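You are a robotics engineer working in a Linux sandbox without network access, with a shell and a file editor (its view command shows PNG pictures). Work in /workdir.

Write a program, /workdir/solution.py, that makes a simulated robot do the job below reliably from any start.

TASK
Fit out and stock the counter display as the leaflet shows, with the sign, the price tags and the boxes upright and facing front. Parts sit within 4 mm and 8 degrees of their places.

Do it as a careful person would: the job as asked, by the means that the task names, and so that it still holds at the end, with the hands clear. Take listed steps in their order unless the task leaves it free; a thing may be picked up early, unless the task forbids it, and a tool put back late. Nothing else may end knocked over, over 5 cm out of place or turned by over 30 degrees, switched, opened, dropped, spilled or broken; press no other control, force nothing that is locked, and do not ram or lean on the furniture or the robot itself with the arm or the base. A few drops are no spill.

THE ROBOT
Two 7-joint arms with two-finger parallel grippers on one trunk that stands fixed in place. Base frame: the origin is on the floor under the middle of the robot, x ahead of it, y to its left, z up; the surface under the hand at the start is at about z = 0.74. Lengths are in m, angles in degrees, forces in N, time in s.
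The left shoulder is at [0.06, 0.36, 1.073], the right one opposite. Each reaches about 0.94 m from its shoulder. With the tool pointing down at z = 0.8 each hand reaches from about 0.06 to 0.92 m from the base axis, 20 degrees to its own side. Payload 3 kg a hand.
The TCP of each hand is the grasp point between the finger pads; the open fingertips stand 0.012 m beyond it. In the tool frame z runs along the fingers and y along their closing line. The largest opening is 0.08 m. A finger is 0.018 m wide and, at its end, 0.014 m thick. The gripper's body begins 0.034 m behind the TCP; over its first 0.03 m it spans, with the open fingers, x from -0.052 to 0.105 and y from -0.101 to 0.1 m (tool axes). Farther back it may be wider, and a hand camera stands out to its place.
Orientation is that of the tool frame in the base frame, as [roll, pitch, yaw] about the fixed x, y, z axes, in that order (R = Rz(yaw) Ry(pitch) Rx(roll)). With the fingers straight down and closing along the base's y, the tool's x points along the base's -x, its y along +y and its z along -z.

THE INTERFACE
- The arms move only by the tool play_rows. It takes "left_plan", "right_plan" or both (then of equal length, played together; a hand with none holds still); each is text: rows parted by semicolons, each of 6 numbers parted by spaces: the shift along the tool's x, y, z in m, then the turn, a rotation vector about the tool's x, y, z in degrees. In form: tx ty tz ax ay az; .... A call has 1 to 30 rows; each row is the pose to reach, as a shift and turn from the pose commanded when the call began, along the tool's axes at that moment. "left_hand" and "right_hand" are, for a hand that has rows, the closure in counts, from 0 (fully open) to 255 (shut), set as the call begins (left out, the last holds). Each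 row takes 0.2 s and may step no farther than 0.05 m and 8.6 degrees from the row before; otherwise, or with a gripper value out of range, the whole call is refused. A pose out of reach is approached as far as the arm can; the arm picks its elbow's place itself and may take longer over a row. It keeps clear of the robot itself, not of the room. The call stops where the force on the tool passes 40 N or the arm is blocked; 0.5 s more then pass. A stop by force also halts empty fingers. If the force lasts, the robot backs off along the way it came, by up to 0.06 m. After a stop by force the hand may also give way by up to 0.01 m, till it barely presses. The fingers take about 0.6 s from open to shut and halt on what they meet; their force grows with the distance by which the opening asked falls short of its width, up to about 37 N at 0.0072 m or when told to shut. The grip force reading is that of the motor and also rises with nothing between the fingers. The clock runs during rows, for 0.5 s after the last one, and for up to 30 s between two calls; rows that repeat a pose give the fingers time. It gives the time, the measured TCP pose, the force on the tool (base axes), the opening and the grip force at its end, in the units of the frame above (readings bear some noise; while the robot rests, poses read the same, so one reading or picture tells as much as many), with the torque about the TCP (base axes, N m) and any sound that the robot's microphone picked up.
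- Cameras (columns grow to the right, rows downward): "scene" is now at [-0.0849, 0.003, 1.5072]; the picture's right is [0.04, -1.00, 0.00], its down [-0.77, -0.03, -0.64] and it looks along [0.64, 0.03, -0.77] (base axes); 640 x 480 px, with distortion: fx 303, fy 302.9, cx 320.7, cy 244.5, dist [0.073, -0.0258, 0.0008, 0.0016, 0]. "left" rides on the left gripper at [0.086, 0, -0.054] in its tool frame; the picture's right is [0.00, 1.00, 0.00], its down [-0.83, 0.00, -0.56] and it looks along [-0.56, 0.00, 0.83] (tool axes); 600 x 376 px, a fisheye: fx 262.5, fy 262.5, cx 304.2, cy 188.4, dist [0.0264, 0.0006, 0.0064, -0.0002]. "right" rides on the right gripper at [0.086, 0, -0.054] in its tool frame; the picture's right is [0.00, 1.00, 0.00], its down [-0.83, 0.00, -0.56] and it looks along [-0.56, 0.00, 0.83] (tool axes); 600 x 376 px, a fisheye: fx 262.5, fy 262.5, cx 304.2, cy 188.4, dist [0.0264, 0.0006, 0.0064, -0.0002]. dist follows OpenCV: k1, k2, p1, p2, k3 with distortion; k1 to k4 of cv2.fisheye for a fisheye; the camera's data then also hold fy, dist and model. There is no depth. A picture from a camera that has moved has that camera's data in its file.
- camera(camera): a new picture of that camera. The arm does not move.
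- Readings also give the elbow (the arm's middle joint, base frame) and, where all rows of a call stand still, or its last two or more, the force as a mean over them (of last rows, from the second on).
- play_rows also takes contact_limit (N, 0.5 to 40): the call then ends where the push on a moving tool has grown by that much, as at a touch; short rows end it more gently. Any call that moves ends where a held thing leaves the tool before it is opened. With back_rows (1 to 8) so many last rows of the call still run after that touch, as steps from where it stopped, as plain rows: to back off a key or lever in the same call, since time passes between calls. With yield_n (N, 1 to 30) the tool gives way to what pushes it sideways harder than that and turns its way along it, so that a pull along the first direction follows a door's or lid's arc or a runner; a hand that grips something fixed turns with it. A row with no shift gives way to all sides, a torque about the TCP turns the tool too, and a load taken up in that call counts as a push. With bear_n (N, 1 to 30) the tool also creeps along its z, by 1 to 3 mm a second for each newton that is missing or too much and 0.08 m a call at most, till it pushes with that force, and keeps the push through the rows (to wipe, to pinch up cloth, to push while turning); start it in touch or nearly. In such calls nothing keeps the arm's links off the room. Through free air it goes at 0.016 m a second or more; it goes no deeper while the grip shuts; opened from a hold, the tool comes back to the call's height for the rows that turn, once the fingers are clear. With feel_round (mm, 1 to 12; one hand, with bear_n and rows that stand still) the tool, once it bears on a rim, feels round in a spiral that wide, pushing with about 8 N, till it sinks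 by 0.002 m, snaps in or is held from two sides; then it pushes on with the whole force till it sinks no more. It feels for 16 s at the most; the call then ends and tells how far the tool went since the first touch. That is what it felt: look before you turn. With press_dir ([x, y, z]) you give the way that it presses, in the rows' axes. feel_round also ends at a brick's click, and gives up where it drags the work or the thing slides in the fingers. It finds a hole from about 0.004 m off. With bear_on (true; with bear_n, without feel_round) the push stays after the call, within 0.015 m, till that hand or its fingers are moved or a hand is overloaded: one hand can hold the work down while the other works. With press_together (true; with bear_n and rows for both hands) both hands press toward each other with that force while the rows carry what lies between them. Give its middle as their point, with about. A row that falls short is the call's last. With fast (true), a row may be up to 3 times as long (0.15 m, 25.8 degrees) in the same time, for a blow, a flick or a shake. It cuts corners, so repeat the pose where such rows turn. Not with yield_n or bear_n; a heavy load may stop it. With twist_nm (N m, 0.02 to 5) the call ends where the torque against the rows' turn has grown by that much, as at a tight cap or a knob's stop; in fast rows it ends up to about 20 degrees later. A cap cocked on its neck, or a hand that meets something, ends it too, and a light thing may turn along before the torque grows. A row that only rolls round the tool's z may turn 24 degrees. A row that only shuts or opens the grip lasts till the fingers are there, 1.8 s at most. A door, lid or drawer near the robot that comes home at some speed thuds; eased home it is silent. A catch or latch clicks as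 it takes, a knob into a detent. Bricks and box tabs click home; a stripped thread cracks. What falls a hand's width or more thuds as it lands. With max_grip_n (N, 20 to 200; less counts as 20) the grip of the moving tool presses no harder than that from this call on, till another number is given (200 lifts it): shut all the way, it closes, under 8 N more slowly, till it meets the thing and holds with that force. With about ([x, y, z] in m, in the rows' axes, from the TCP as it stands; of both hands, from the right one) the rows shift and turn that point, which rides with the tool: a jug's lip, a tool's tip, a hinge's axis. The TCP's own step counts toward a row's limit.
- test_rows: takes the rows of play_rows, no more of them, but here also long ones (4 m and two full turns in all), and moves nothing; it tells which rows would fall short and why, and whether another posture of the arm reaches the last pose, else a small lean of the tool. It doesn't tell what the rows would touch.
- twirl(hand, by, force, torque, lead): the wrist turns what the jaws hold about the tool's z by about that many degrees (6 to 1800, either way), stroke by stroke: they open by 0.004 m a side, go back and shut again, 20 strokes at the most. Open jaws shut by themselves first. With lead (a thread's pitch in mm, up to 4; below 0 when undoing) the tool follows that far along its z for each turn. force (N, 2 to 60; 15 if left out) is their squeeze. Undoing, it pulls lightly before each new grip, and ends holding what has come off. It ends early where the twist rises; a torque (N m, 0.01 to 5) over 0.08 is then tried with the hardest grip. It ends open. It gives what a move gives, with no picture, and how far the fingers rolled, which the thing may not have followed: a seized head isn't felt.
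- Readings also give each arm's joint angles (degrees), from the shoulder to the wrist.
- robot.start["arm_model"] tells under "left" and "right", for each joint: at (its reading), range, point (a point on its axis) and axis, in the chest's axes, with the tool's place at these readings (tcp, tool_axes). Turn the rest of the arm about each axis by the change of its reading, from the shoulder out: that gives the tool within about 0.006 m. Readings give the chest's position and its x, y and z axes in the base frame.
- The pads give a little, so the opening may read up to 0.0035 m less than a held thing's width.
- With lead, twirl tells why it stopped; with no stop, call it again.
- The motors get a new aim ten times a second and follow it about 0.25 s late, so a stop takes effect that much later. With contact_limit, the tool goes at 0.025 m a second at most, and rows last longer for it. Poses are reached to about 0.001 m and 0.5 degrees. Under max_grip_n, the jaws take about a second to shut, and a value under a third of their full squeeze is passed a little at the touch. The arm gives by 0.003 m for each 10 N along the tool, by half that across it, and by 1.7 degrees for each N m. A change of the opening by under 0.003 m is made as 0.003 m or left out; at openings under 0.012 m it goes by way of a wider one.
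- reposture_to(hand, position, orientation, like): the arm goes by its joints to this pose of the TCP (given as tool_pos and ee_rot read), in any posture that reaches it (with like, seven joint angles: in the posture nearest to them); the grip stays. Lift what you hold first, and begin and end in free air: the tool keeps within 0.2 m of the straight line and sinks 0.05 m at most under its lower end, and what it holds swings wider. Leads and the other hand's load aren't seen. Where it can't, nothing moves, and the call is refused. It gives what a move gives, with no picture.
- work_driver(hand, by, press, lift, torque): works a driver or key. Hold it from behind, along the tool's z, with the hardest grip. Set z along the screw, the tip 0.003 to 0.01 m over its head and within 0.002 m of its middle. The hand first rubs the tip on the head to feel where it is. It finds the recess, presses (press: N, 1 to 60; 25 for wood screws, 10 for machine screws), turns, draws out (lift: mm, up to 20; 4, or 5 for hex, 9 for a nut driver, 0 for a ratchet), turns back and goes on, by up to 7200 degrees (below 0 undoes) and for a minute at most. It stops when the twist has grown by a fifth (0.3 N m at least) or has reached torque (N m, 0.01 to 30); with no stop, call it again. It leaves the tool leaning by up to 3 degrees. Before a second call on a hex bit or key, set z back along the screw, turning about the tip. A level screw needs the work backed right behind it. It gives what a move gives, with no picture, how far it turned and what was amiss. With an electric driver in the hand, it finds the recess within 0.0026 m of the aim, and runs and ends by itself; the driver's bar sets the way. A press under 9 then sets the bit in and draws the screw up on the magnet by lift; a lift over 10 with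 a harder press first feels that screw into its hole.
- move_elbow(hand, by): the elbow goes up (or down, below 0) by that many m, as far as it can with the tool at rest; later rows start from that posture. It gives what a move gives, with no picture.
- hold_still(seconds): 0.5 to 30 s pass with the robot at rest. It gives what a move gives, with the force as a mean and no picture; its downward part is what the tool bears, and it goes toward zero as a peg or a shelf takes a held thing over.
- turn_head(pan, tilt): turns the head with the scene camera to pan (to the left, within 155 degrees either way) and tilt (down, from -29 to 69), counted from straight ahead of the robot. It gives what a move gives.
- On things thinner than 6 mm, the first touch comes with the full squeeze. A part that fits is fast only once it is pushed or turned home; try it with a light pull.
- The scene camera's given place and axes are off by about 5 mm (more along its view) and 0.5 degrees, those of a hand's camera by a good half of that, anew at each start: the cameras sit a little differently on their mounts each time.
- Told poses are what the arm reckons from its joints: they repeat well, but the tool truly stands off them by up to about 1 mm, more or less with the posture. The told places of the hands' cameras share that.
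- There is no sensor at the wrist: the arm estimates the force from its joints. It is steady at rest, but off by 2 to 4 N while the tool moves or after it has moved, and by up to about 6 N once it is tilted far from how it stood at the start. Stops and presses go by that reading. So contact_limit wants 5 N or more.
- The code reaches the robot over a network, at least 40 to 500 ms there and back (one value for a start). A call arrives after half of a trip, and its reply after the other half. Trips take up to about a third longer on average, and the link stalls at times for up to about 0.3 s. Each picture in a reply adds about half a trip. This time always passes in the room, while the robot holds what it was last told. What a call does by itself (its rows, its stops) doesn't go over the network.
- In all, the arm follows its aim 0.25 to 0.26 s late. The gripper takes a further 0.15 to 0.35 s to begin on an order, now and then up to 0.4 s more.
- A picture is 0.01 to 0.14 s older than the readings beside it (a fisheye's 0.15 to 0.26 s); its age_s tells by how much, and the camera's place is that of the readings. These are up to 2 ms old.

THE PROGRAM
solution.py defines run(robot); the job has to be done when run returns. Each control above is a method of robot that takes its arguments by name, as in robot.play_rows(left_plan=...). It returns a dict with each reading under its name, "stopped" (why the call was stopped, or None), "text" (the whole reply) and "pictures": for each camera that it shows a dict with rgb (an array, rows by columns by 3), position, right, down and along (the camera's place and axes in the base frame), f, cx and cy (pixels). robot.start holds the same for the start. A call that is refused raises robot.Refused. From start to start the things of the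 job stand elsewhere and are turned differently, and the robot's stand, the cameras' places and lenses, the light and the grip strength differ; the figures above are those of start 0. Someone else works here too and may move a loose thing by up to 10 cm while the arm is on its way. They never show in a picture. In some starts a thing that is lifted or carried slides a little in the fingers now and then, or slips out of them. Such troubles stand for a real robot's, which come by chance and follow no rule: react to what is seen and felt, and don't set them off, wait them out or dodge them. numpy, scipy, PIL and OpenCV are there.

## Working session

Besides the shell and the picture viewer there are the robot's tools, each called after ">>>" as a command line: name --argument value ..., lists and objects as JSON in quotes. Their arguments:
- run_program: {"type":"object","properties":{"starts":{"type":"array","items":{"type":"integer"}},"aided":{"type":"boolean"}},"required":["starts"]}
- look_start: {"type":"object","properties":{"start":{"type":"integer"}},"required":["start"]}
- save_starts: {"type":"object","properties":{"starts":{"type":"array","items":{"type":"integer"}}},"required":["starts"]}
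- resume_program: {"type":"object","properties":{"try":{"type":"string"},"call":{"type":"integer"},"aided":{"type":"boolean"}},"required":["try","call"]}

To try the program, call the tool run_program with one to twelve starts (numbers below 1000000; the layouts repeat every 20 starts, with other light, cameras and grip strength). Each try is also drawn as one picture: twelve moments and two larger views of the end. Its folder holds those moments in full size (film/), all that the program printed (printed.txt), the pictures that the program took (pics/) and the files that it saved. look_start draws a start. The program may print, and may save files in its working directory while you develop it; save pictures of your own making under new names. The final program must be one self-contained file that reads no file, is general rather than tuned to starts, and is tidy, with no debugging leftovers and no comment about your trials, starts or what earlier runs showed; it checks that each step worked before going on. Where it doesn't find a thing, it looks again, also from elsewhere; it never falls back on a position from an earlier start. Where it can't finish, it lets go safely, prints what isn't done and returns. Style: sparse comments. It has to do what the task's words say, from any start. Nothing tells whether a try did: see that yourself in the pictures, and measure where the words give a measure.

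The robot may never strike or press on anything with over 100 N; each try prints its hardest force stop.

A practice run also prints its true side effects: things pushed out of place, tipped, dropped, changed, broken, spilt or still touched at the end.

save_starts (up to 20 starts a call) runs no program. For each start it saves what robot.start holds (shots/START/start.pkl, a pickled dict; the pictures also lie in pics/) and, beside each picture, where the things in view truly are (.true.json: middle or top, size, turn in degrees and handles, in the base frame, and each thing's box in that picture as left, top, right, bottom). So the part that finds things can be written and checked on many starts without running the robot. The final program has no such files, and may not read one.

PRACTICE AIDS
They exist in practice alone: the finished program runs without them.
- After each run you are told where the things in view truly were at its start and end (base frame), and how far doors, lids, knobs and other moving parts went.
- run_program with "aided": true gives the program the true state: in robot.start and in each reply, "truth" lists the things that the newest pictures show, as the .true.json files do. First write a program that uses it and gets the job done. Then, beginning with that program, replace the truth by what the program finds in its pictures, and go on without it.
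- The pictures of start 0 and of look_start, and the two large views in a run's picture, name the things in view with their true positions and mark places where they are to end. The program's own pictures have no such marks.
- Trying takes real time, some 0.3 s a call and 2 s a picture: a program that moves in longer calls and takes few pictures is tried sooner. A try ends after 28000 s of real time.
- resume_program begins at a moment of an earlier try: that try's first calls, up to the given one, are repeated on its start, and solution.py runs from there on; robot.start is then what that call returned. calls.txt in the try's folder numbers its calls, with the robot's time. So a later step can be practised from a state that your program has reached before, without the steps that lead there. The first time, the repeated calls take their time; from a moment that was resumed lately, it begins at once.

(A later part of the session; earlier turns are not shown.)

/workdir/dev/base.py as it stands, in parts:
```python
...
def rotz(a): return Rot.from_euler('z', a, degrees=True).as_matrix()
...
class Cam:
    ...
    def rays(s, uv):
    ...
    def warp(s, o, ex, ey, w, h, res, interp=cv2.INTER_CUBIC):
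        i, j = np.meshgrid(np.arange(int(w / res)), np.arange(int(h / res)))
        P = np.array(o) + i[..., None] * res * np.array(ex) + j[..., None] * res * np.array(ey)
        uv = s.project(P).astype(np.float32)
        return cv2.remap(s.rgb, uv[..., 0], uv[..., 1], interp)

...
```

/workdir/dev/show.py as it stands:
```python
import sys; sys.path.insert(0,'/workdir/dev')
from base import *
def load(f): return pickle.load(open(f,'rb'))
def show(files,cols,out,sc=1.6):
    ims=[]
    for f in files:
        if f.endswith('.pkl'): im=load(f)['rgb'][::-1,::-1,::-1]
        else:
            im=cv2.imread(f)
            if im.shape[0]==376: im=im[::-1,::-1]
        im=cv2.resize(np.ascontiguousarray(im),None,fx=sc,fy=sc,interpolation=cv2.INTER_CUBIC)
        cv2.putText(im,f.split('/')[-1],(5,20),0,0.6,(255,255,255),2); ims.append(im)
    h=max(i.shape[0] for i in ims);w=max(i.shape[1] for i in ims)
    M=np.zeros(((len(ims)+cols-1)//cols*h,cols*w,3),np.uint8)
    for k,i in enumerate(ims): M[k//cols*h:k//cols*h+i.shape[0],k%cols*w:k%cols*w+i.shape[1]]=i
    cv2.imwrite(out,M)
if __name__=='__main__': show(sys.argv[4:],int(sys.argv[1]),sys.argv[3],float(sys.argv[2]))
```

View /workdir/tmp/a.png

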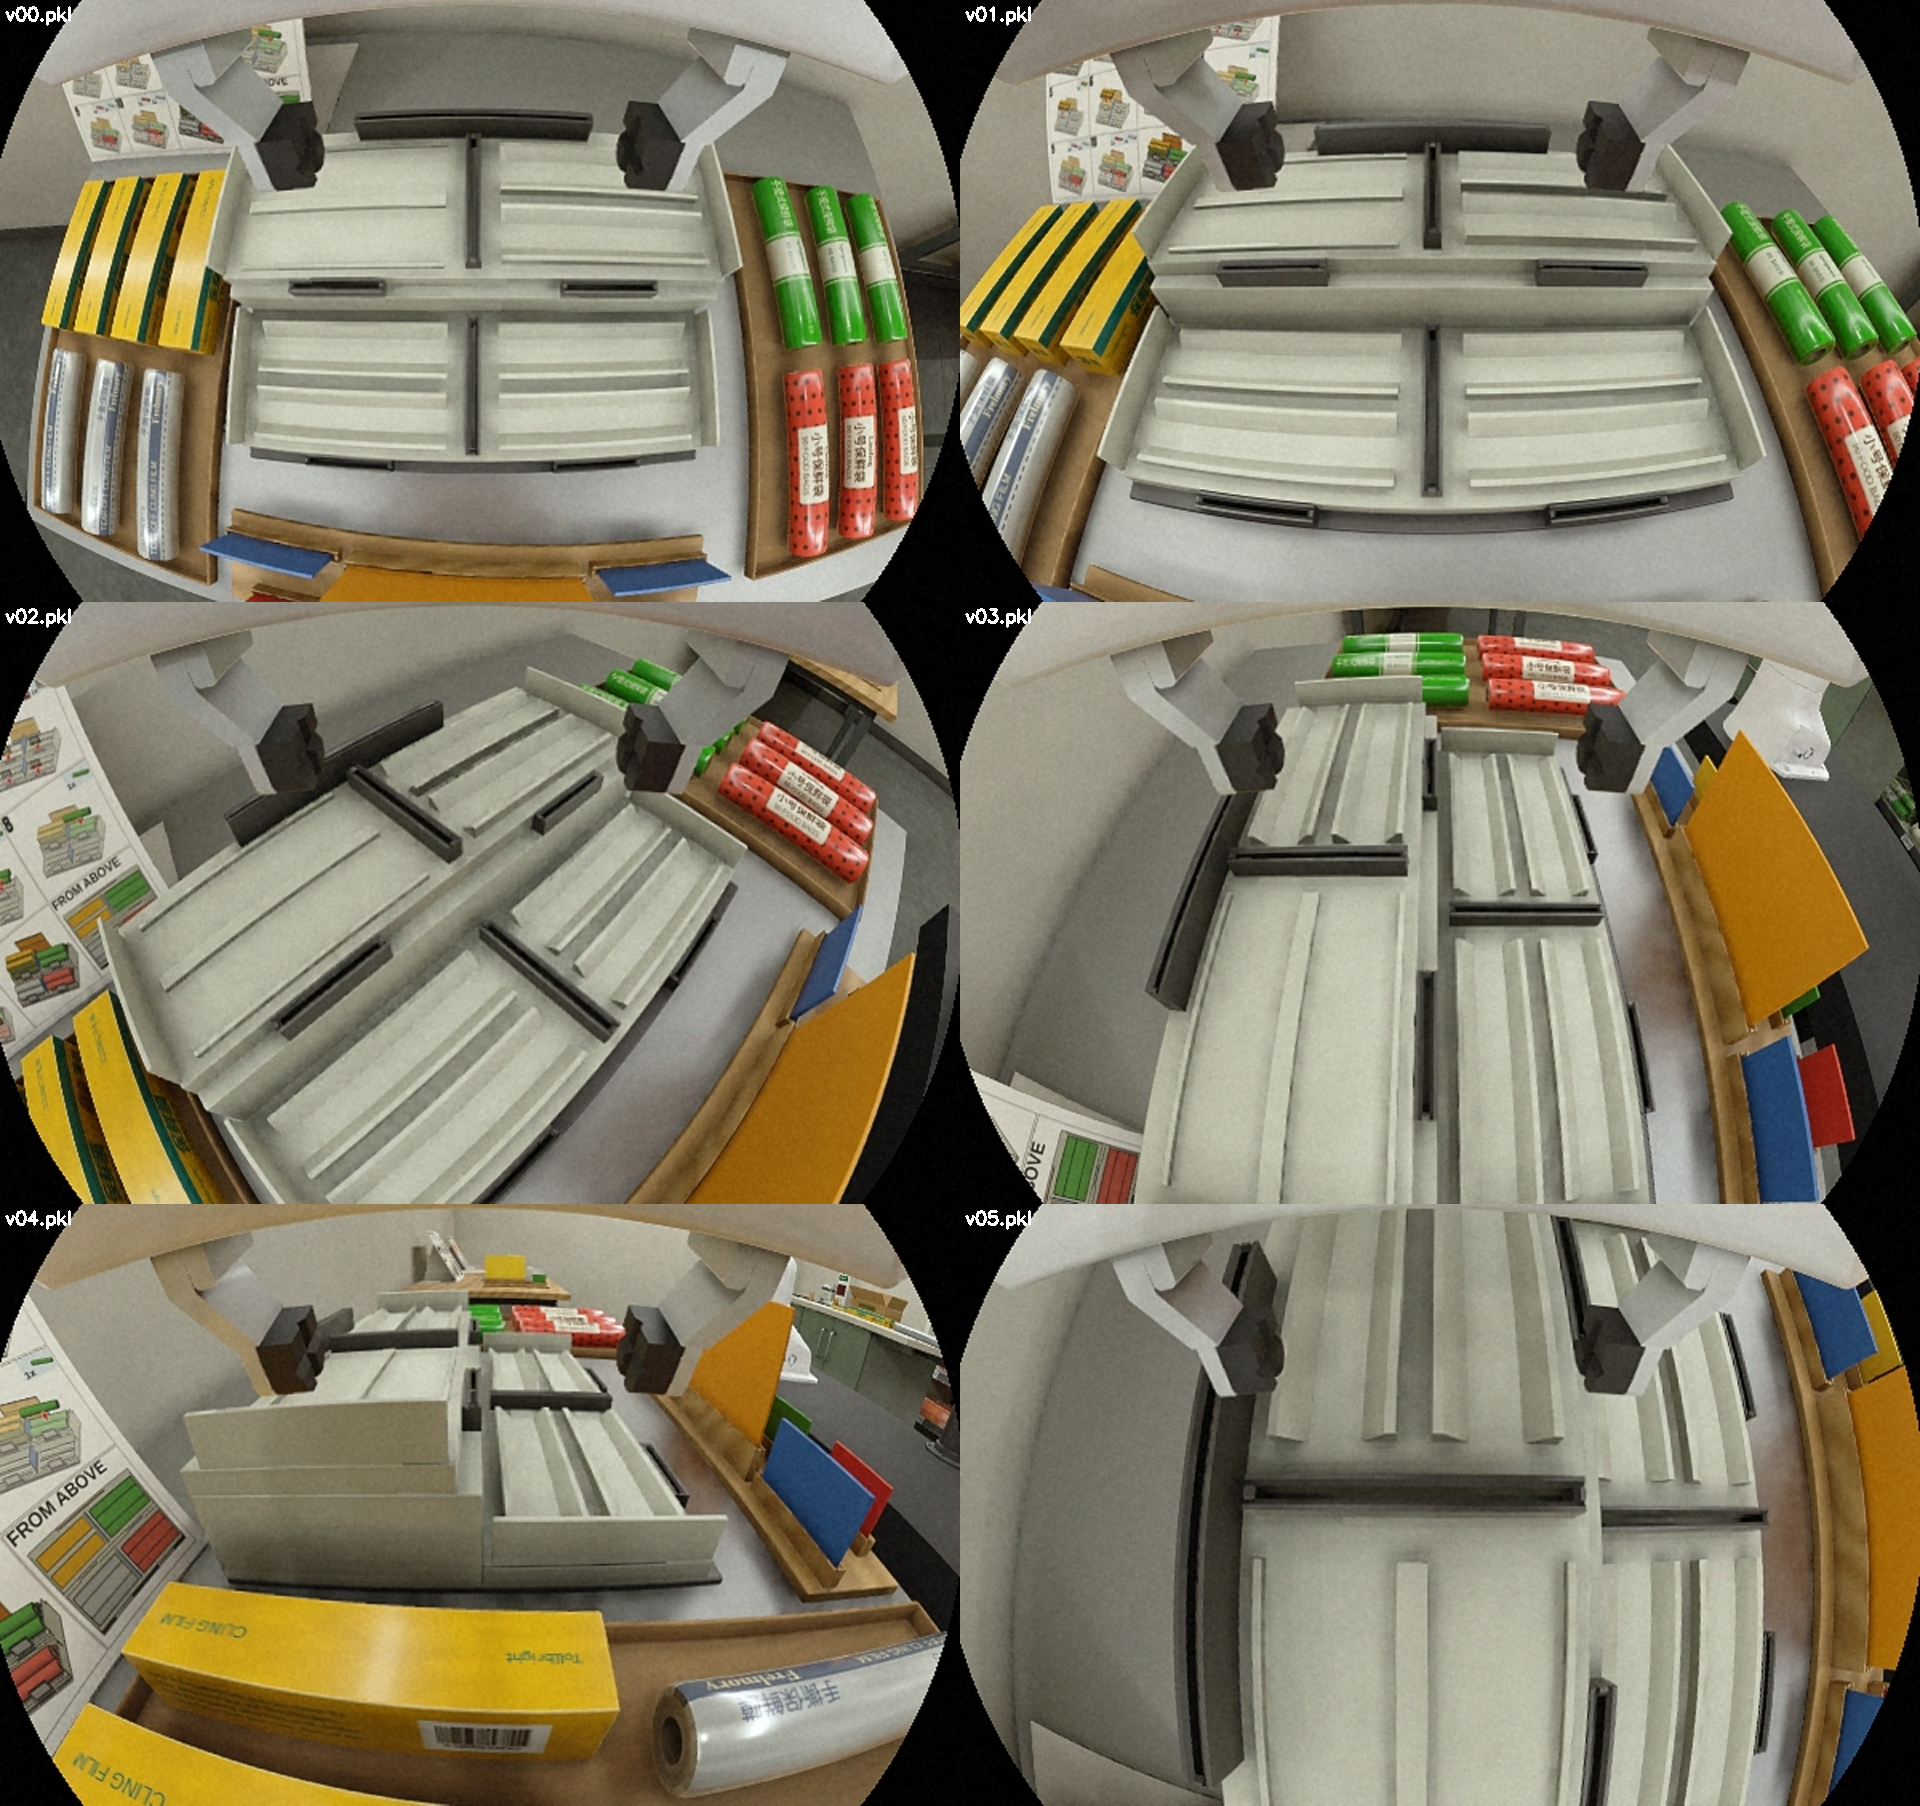

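View /workdir/tmp/b.png

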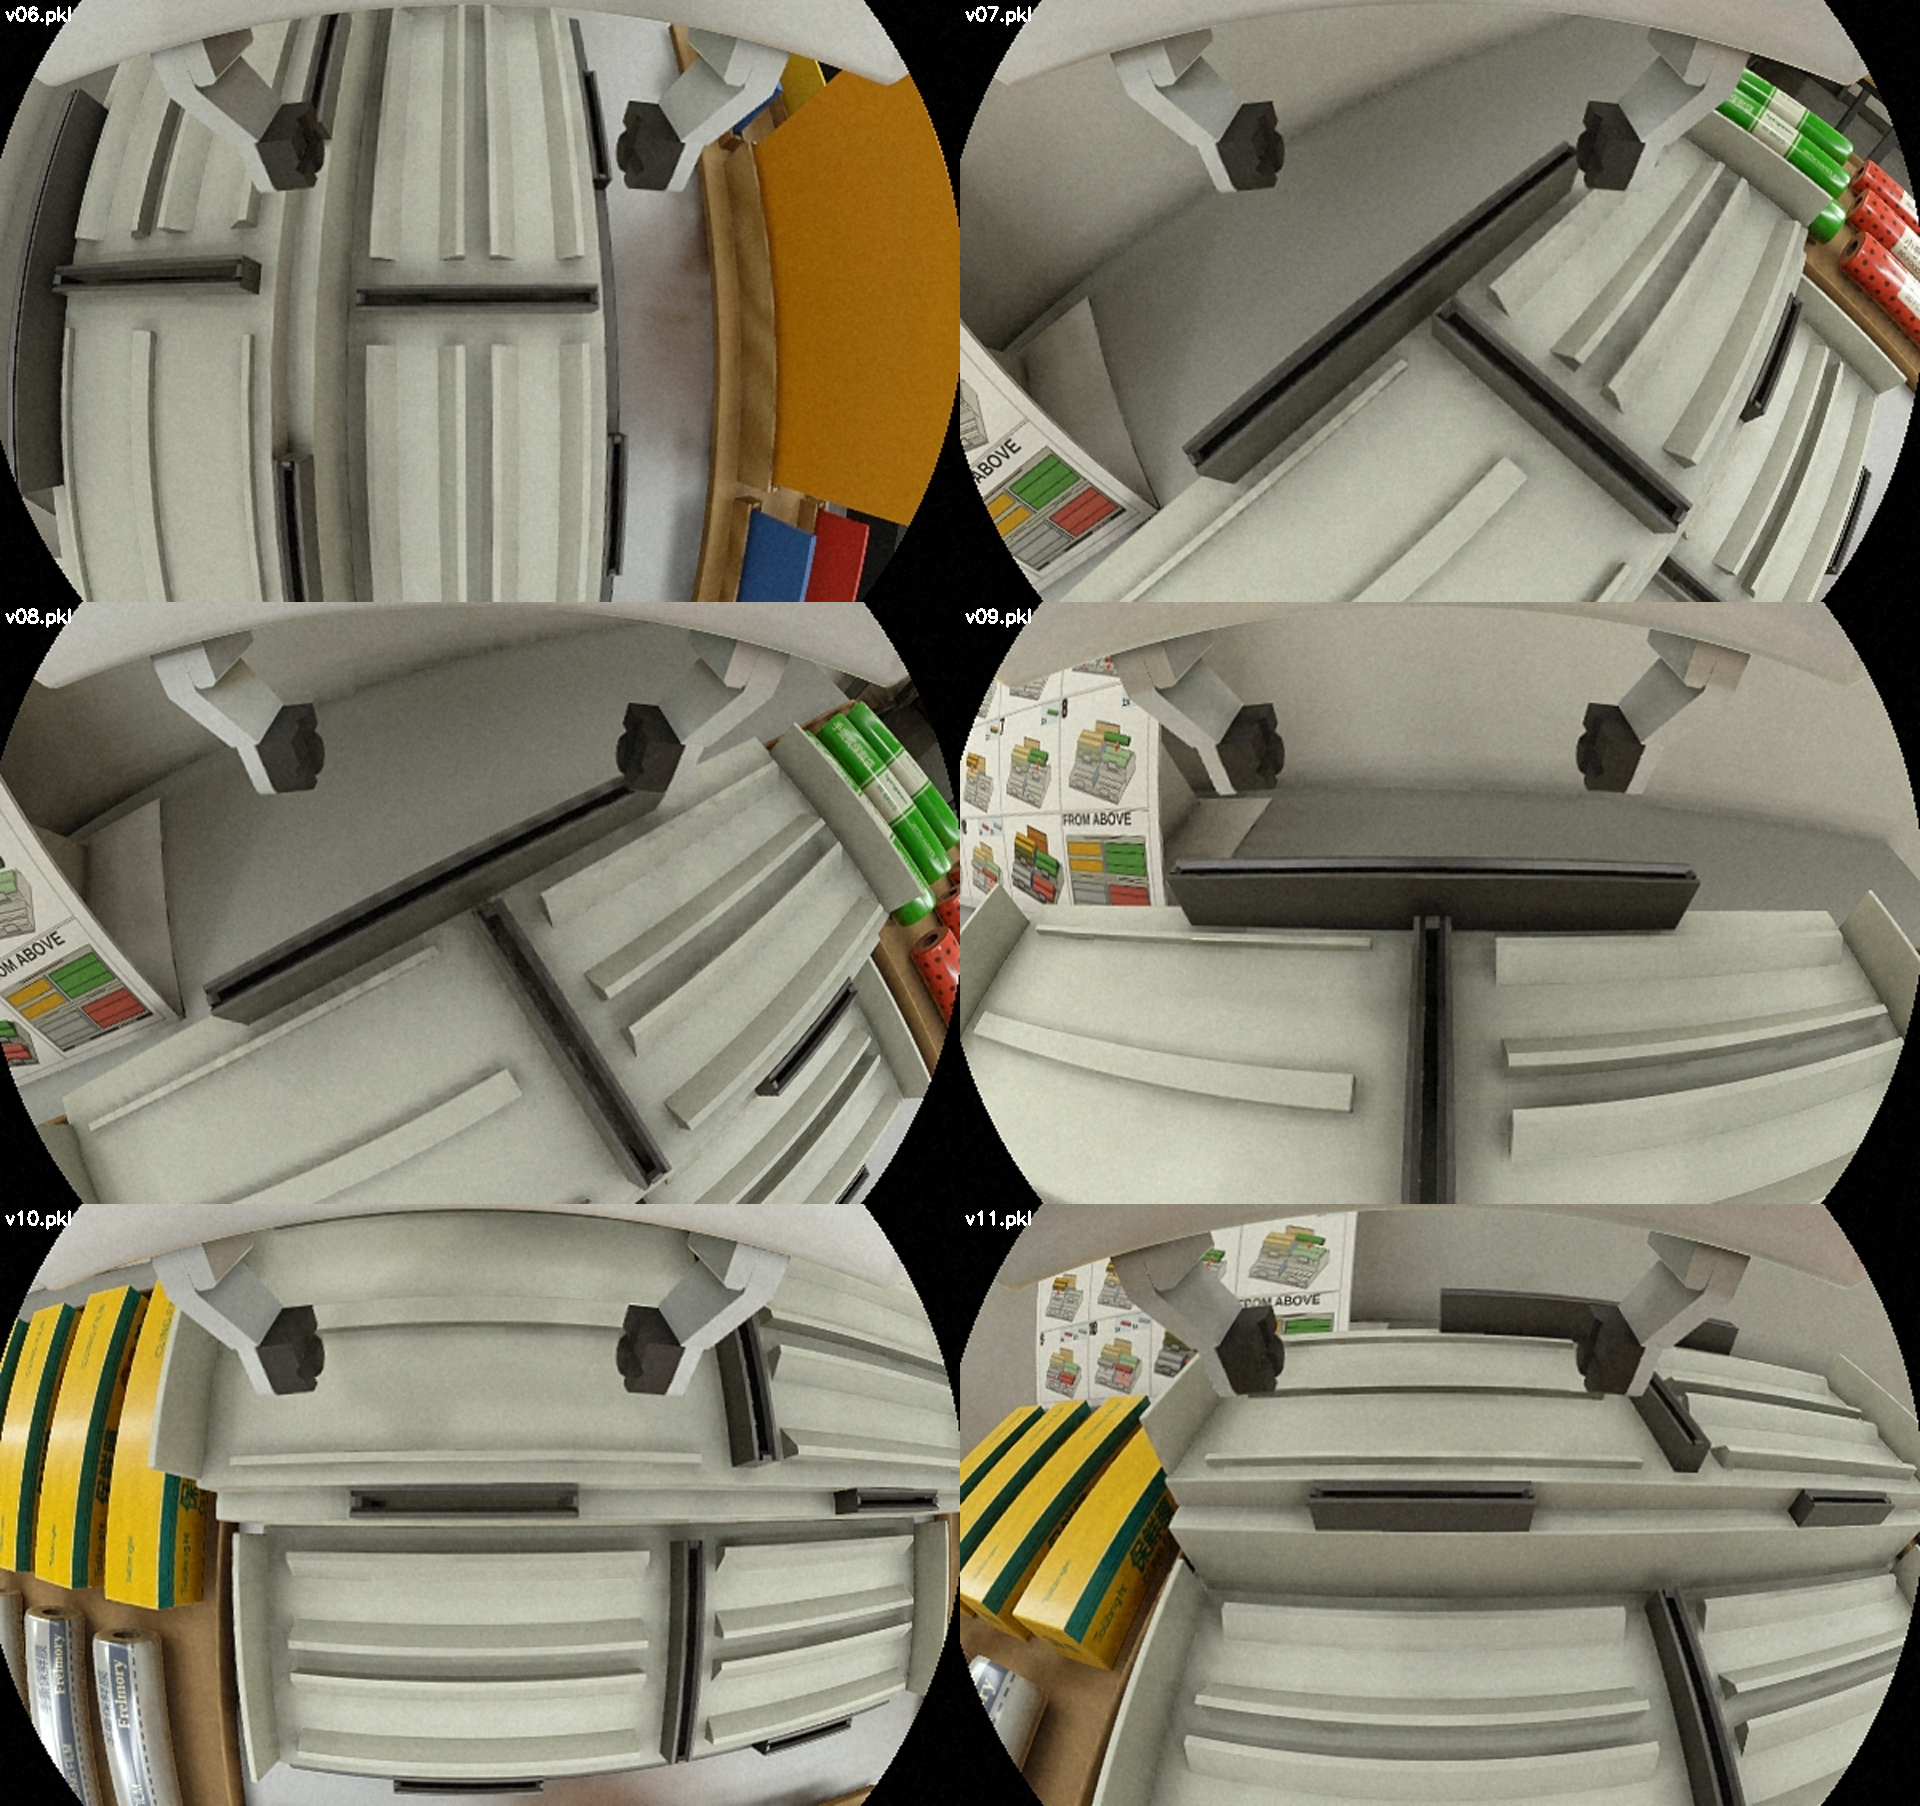

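```bash
cd /workdir; R=runs/004_start13; python3 dev/show.py 2 1.4 tmp/a.png $R/v15.pkl $R/v16.pkl $R/v18.pkl $R/v30.pkl $R/v19.pkl $R/v31.pkl $R/v21.pkl $R/shut.pkl
```

```text
(no output)
```

View /workdir/tmp/a.png

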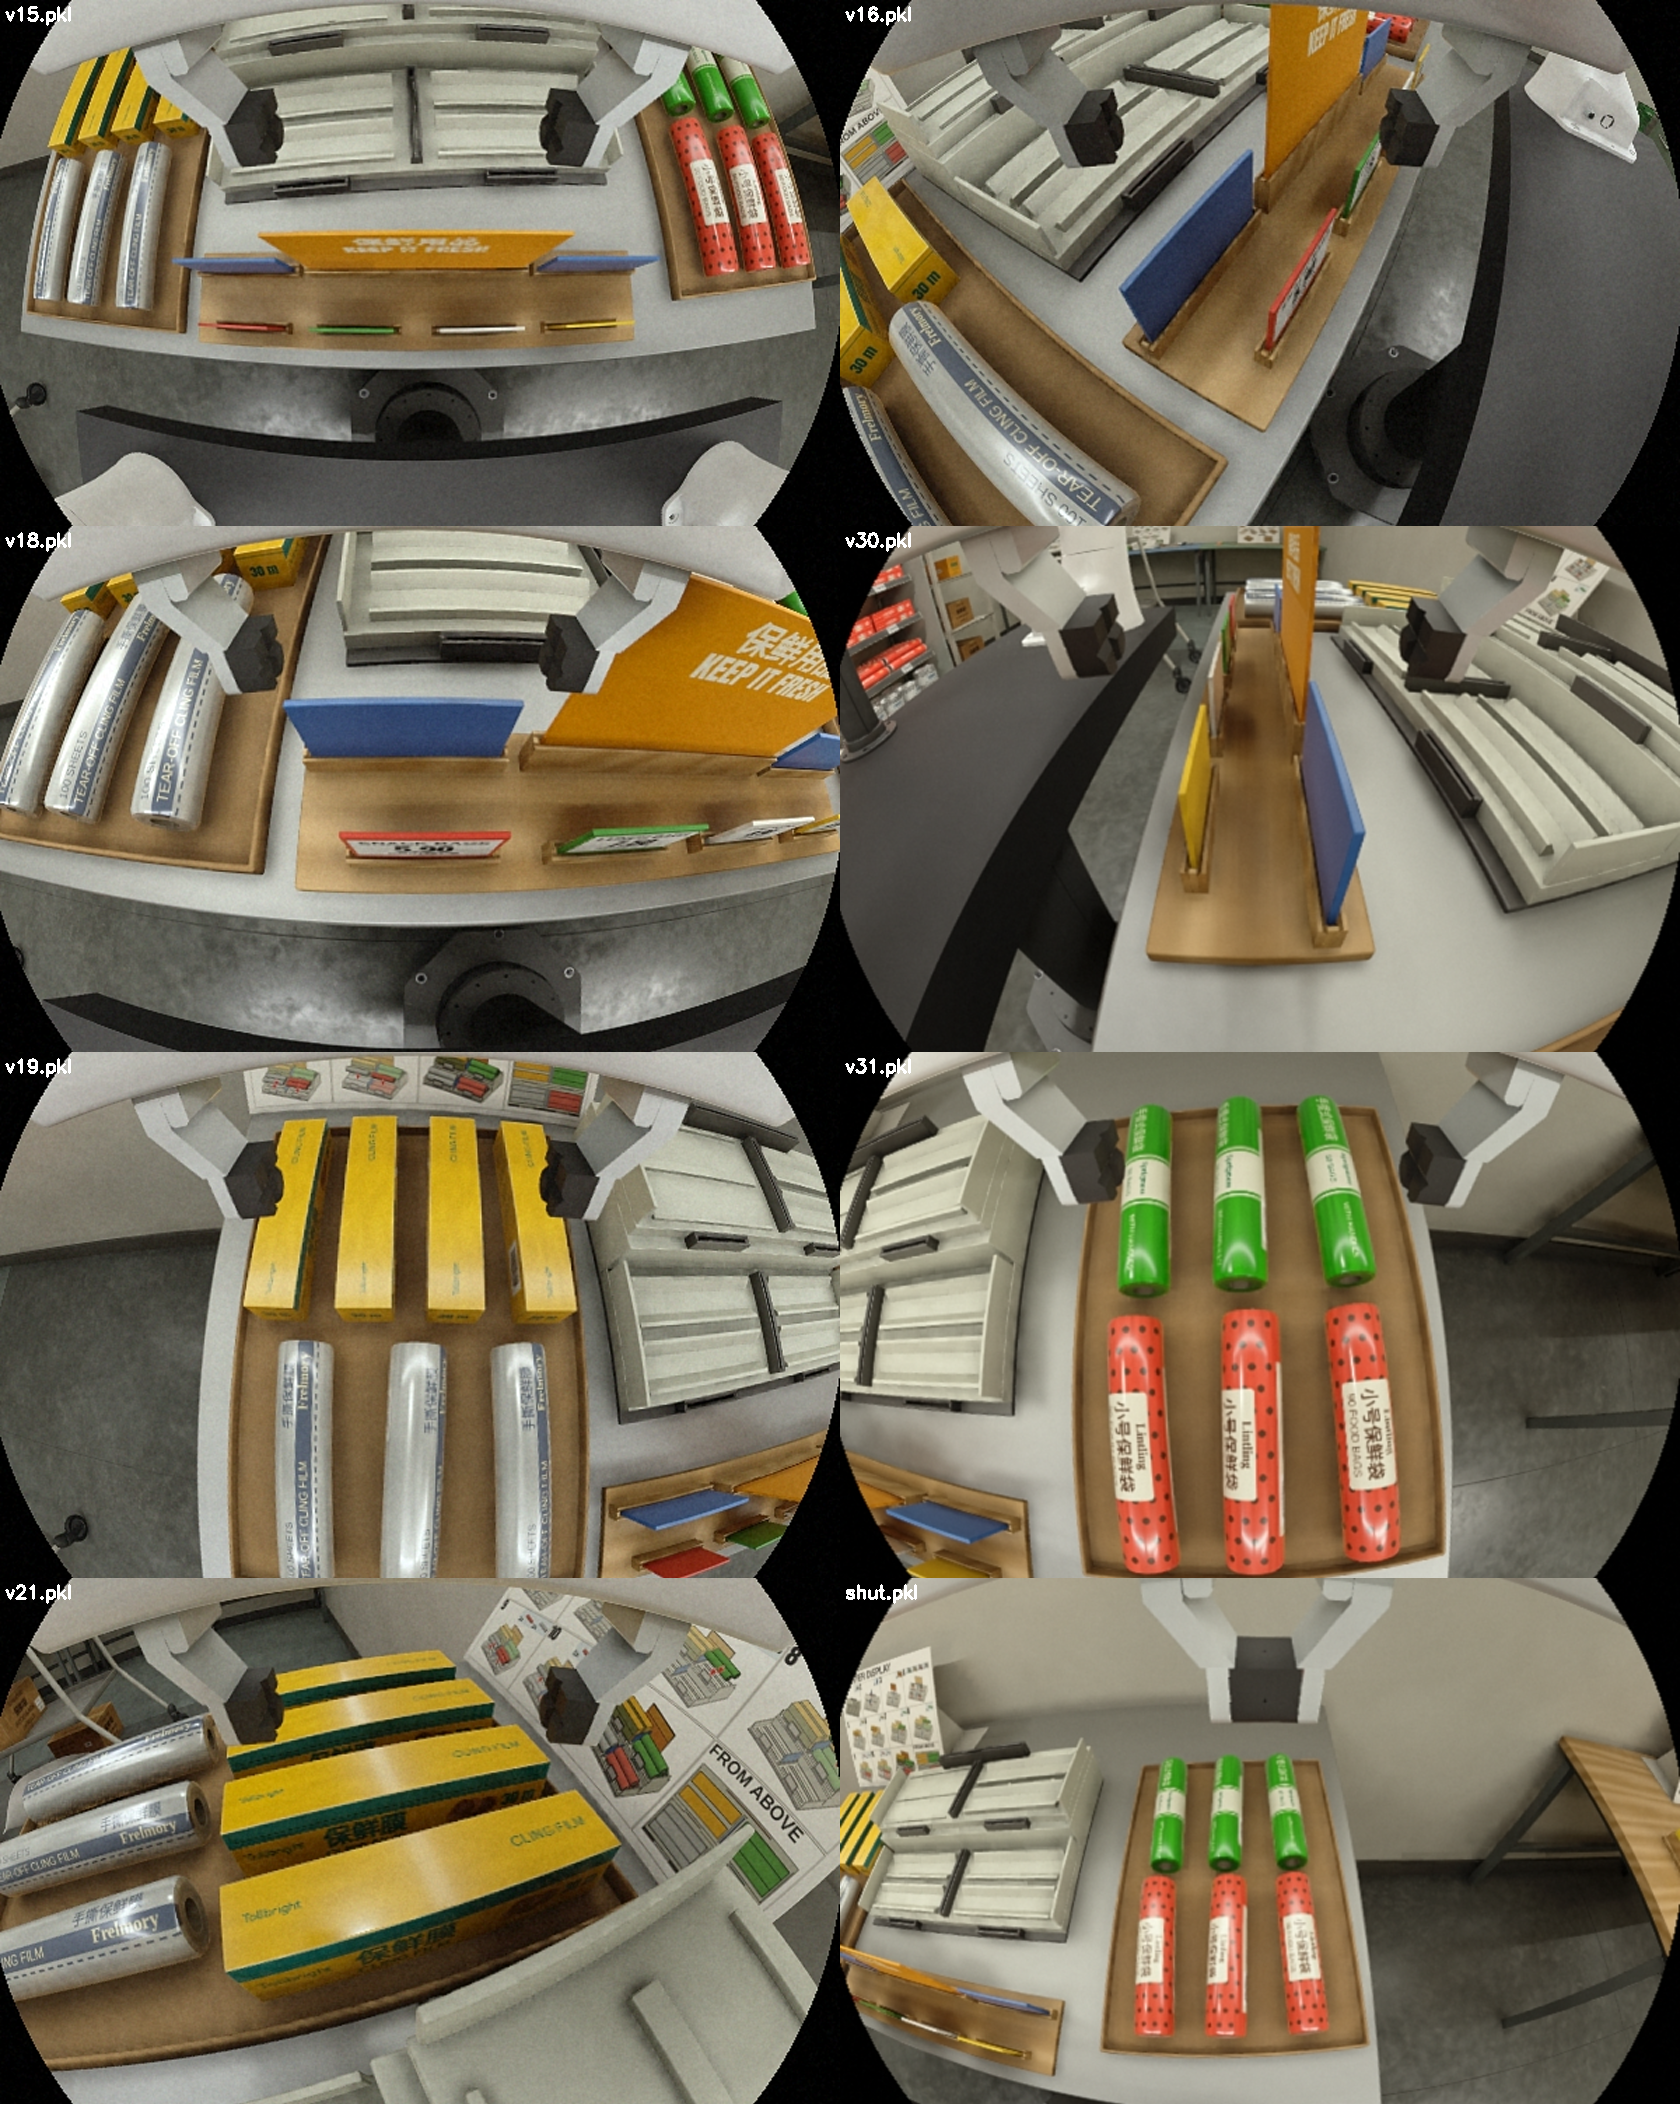

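```bash
cd /workdir; cat > dev/ba.py <<'E'
import sys; sys.path.insert(0,'/workdir/dev')
from show import *
from scipy.optimize import least_squares
import copy
def fixed(c,x):
    d=copy.copy(c); d.o=c.o+c.R@x[:3]; d.R=c.R@Rot.from_rotvec(x[3:]).as_matrix(); return d
def feats(c):
    g=cv2.cvtColor(c.rgb,cv2.COLOR_RGB2GRAY); g2=cv2.resize(g,None,fx=2,fy=2,interpolation=cv2.INTER_CUBIC)
    m=np.zeros_like(g); cv2.circle(m,(304,188),285,255,-1); m[340:]=0; m[245:,80:220]=0; m[245:,385:530]=0
    k,d=cv2.SIFT_create(contrastThreshold=0.02).detectAndCompute(g2,cv2.resize(m,None,fx=2,fy=2))
    return (np.array([p.pt for p in k])-0.25+0.5)/2-0.5,d
def calib(cams):
    F=[feats(c) for c in cams]; M=[]
    for i in range(len(cams)):
        for j in range(i):
            b=cams[i].o-cams[j].o
            if np.linalg.norm(b)<0.03: continue
            ms=cv2.BFMatcher().knnMatch(F[i][1],F[j][1],k=2)
            ms=[(a.queryIdx,a.trainIdx) for a,c in ms if a.distance<0.75*c.distance]
            if len(ms)<5: continue
            a,bb=np.array(ms).T
            M.append((i,j,cams[i].rays(F[i][0][a])@cams[i].R,cams[j].rays(F[j][0][bb])@cams[j].R))
    def res(x):
        cs=[fixed(c,x) for c in cams]; r=[]
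        for i,j,a,b in M:
            A=a@cs[i].R.T;B=b@cs[j].R.T;t=cs[j].o-cs[i].o
            e=np.einsum('ij,ij->i',np.cross(A,B),t[None].repeat(len(A),0))
            r.append(262*e/np.sqrt((np.cross(A,t)**2).sum(1)+(np.cross(B,t)**2).sum(1)))
        return np.concatenate(r)
    x=np.zeros(6)
    for sc in (3,1.5,0.7,0.5):
        s=least_squares(res,x,loss='cauchy',f_scale=sc,x_scale=[1e-3]*3+[3e-3]*3); x=s.x
    r=res(x); print(len(r),(abs(r)<1).sum(),np.median(abs(r[abs(r)<3])),np.median(abs(res(x*0)[abs(r)<3])),x[:3]*1000,np.degrees(x[3:]))
    return x
if __name__=='__main__':
    R='runs/004_start13/'
    xl=calib([Cam(load(R+'v%02d.pkl'%i)) for i in range(22) if i!=8])
    xr=calib([Cam(load(R+'v%02d.pkl'%i)) for i in range(22,32)])
    pickle.dump((xl,xr),open('dev/cal4.pkl','wb'))
E
time python3 dev/ba.py
```

```text
13546 1672 0.680642571665723 0.7595632143798052 [-0.26648302  1.78864074 -1.3554137 ] [ 0.26211055 -0.15719528  0.09767335]
2019 353 0.36423351393370373 0.7898426784090207 [ 1.96540646 -0.49555119  8.59550756] [-0.00781006  0.09537031  0.00475102]
real	0m33.114s
user	0m41.949s
sys	0m1.270s
```

```bash
cd /workdir; cat > dev/ortho.py <<'E'
import sys; sys.path.insert(0,'/workdir/dev')
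from ba import *
def ortho(c,O,Rd,plane,val,a0,a1,b0,b1,res,grid=0.01,gain=1.0):
    # plane 'z': a=u,b=v ; 'u': a=v,b=z ; 'v': a=u,b=z
    e=np.eye(3); ia,ib,ic={'z':(0,1,2),'u':(1,2,0),'v':(0,2,1)}[plane]
    o=O+Rd@(e[ia]*a0+e[ib]*b1+e[ic]*val)
    im=c.warp(o,Rd@e[ia],-Rd@e[ib],a1-a0,b1-b0,res)[:,:,::-1].copy()
    im=(255*(im/255.)**(1/gain)).astype(np.uint8)
    ov=im.copy()
    for a in np.arange(np.ceil(a0/grid)*grid,a1,grid):
        x=int(round((a-a0)/res)); cv2.line(ov,(x,0),(x,im.shape[0]),(255,255,0),1); cv2.putText(im,'%d'%round(a*1000),(x+1,10),0,0.35,(0,0,255),1)
    for b in np.arange(np.ceil(b0/grid)*grid,b1,grid):
        y=int(round((b1-b)/res)); cv2.line(ov,(0,y),(im.shape[1],y),(255,255,0),1); cv2.putText(im,'%d'%round(b*1000),(0,y-1),0,0.35,(0,0,255),1)
    return cv2.addWeighted(im,0.8,ov,0.2,0)
def stack(ims):
    w=max(i.shape[1] for i in ims); return np.vstack([np.pad(i,((0,4),(0,w-i.shape[1]),(0,0))) for i in ims])
E
python3 -c "
import sys; sys.path.insert(0,'dev')
from ortho import *
xl,xr=load('dev/cal4.pkl')
C=lambda i: fixed(Cam(load('runs/004_start13/v%02d.pkl'%i)),xl if i<22 else xr*0)
O=np.array([0.599,0.038,0.74]);Rd=rotz(-87)
cv2.imwrite('tmp/a.png',stack([ortho(C(4),O,Rd,'u',-0.222,-0.17,0.17,-0.01,0.125,0.00022),ortho(C(3),O,Rd,'u',-0.006,-0.17,0.17,0,0.125,0.00022,gain=1.4),ortho(C(4),O,Rd,'u',-0.006,-0.17,0.17,0,0.125,0.00022,gain=1.4)]))
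"
```

```text
(no output)
```

View /workdir/tmp/a.png

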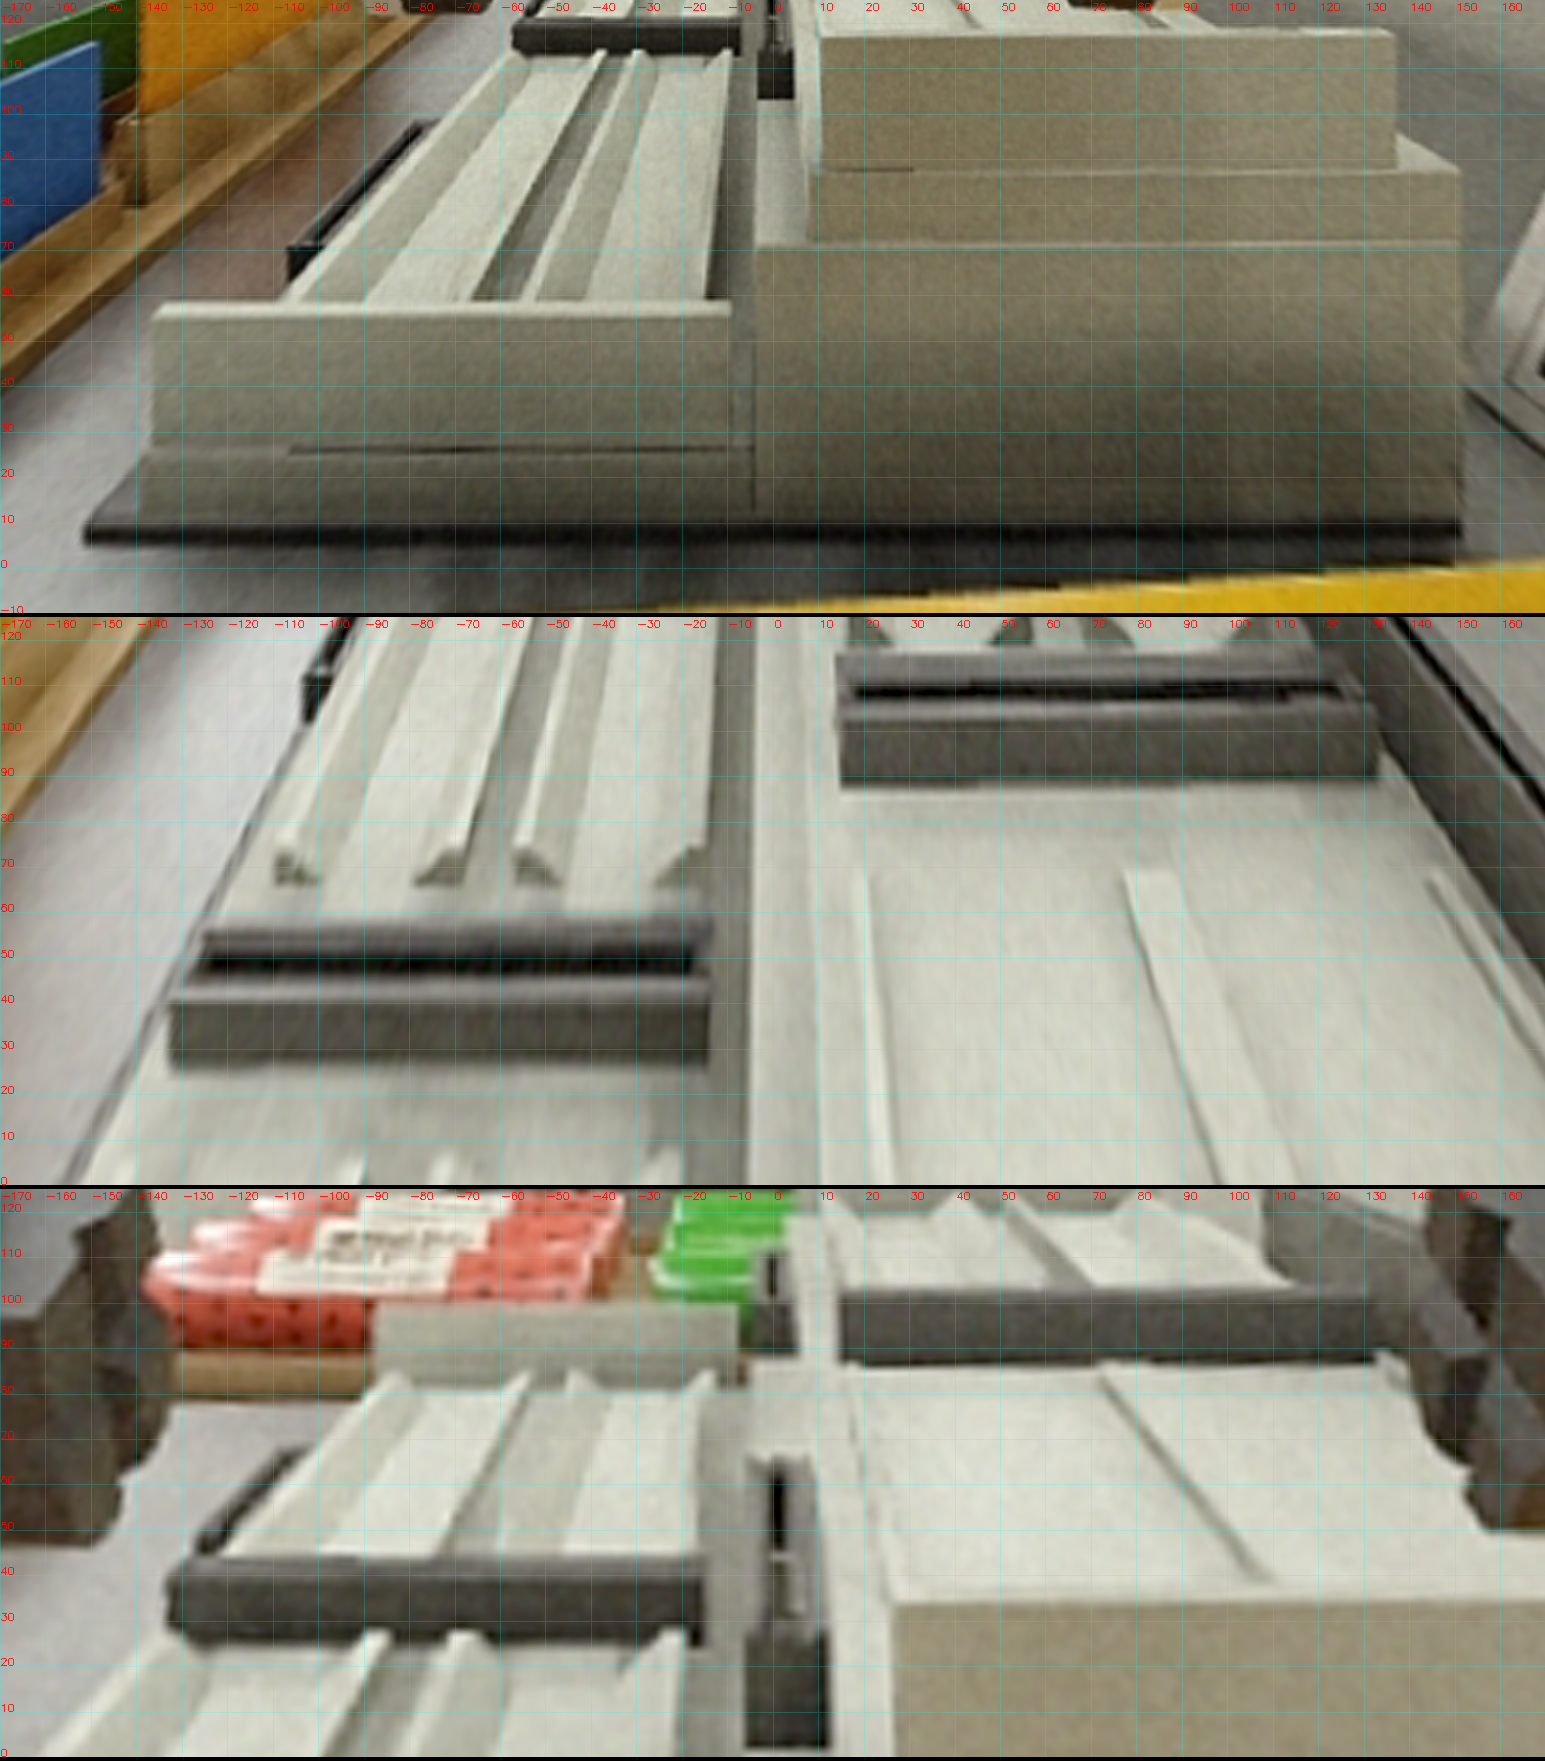

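```bash
cd /workdir; python3 -c "
import sys; sys.path.insert(0,'dev')
from ortho import *
xl,xr=load('dev/cal4.pkl')
C=lambda i: fixed(Cam(load('runs/004_start13/v%02d.pkl'%i)),xl if i<22 else xr*0)
O=np.array([0.599,0.038,0.74]);Rd=rotz(-87)
r=0.00016
a=ortho(C(5),O,Rd,'z',0.100,-0.04,0.04,0.0,0.16,r,gain=1.6)
b=ortho(C(5),O,Rd,'z',0.088,-0.04,0.04,0.0,0.16,r,gain=1.0)
c=ortho(C(6),O,Rd,'z',0.030,-0.04,0.04,-0.16,0.0,r,gain=1.0)
d=stack([ortho(C(10),O,Rd,'z',0.085,-0.16,-0.06,-0.015,0.02,r/2,gain=2,grid=0.005)])
cv2.imwrite('tmp/a.png',stack([np.hstack([a,b,c]),d]))
"
```

```text
(no output)
```

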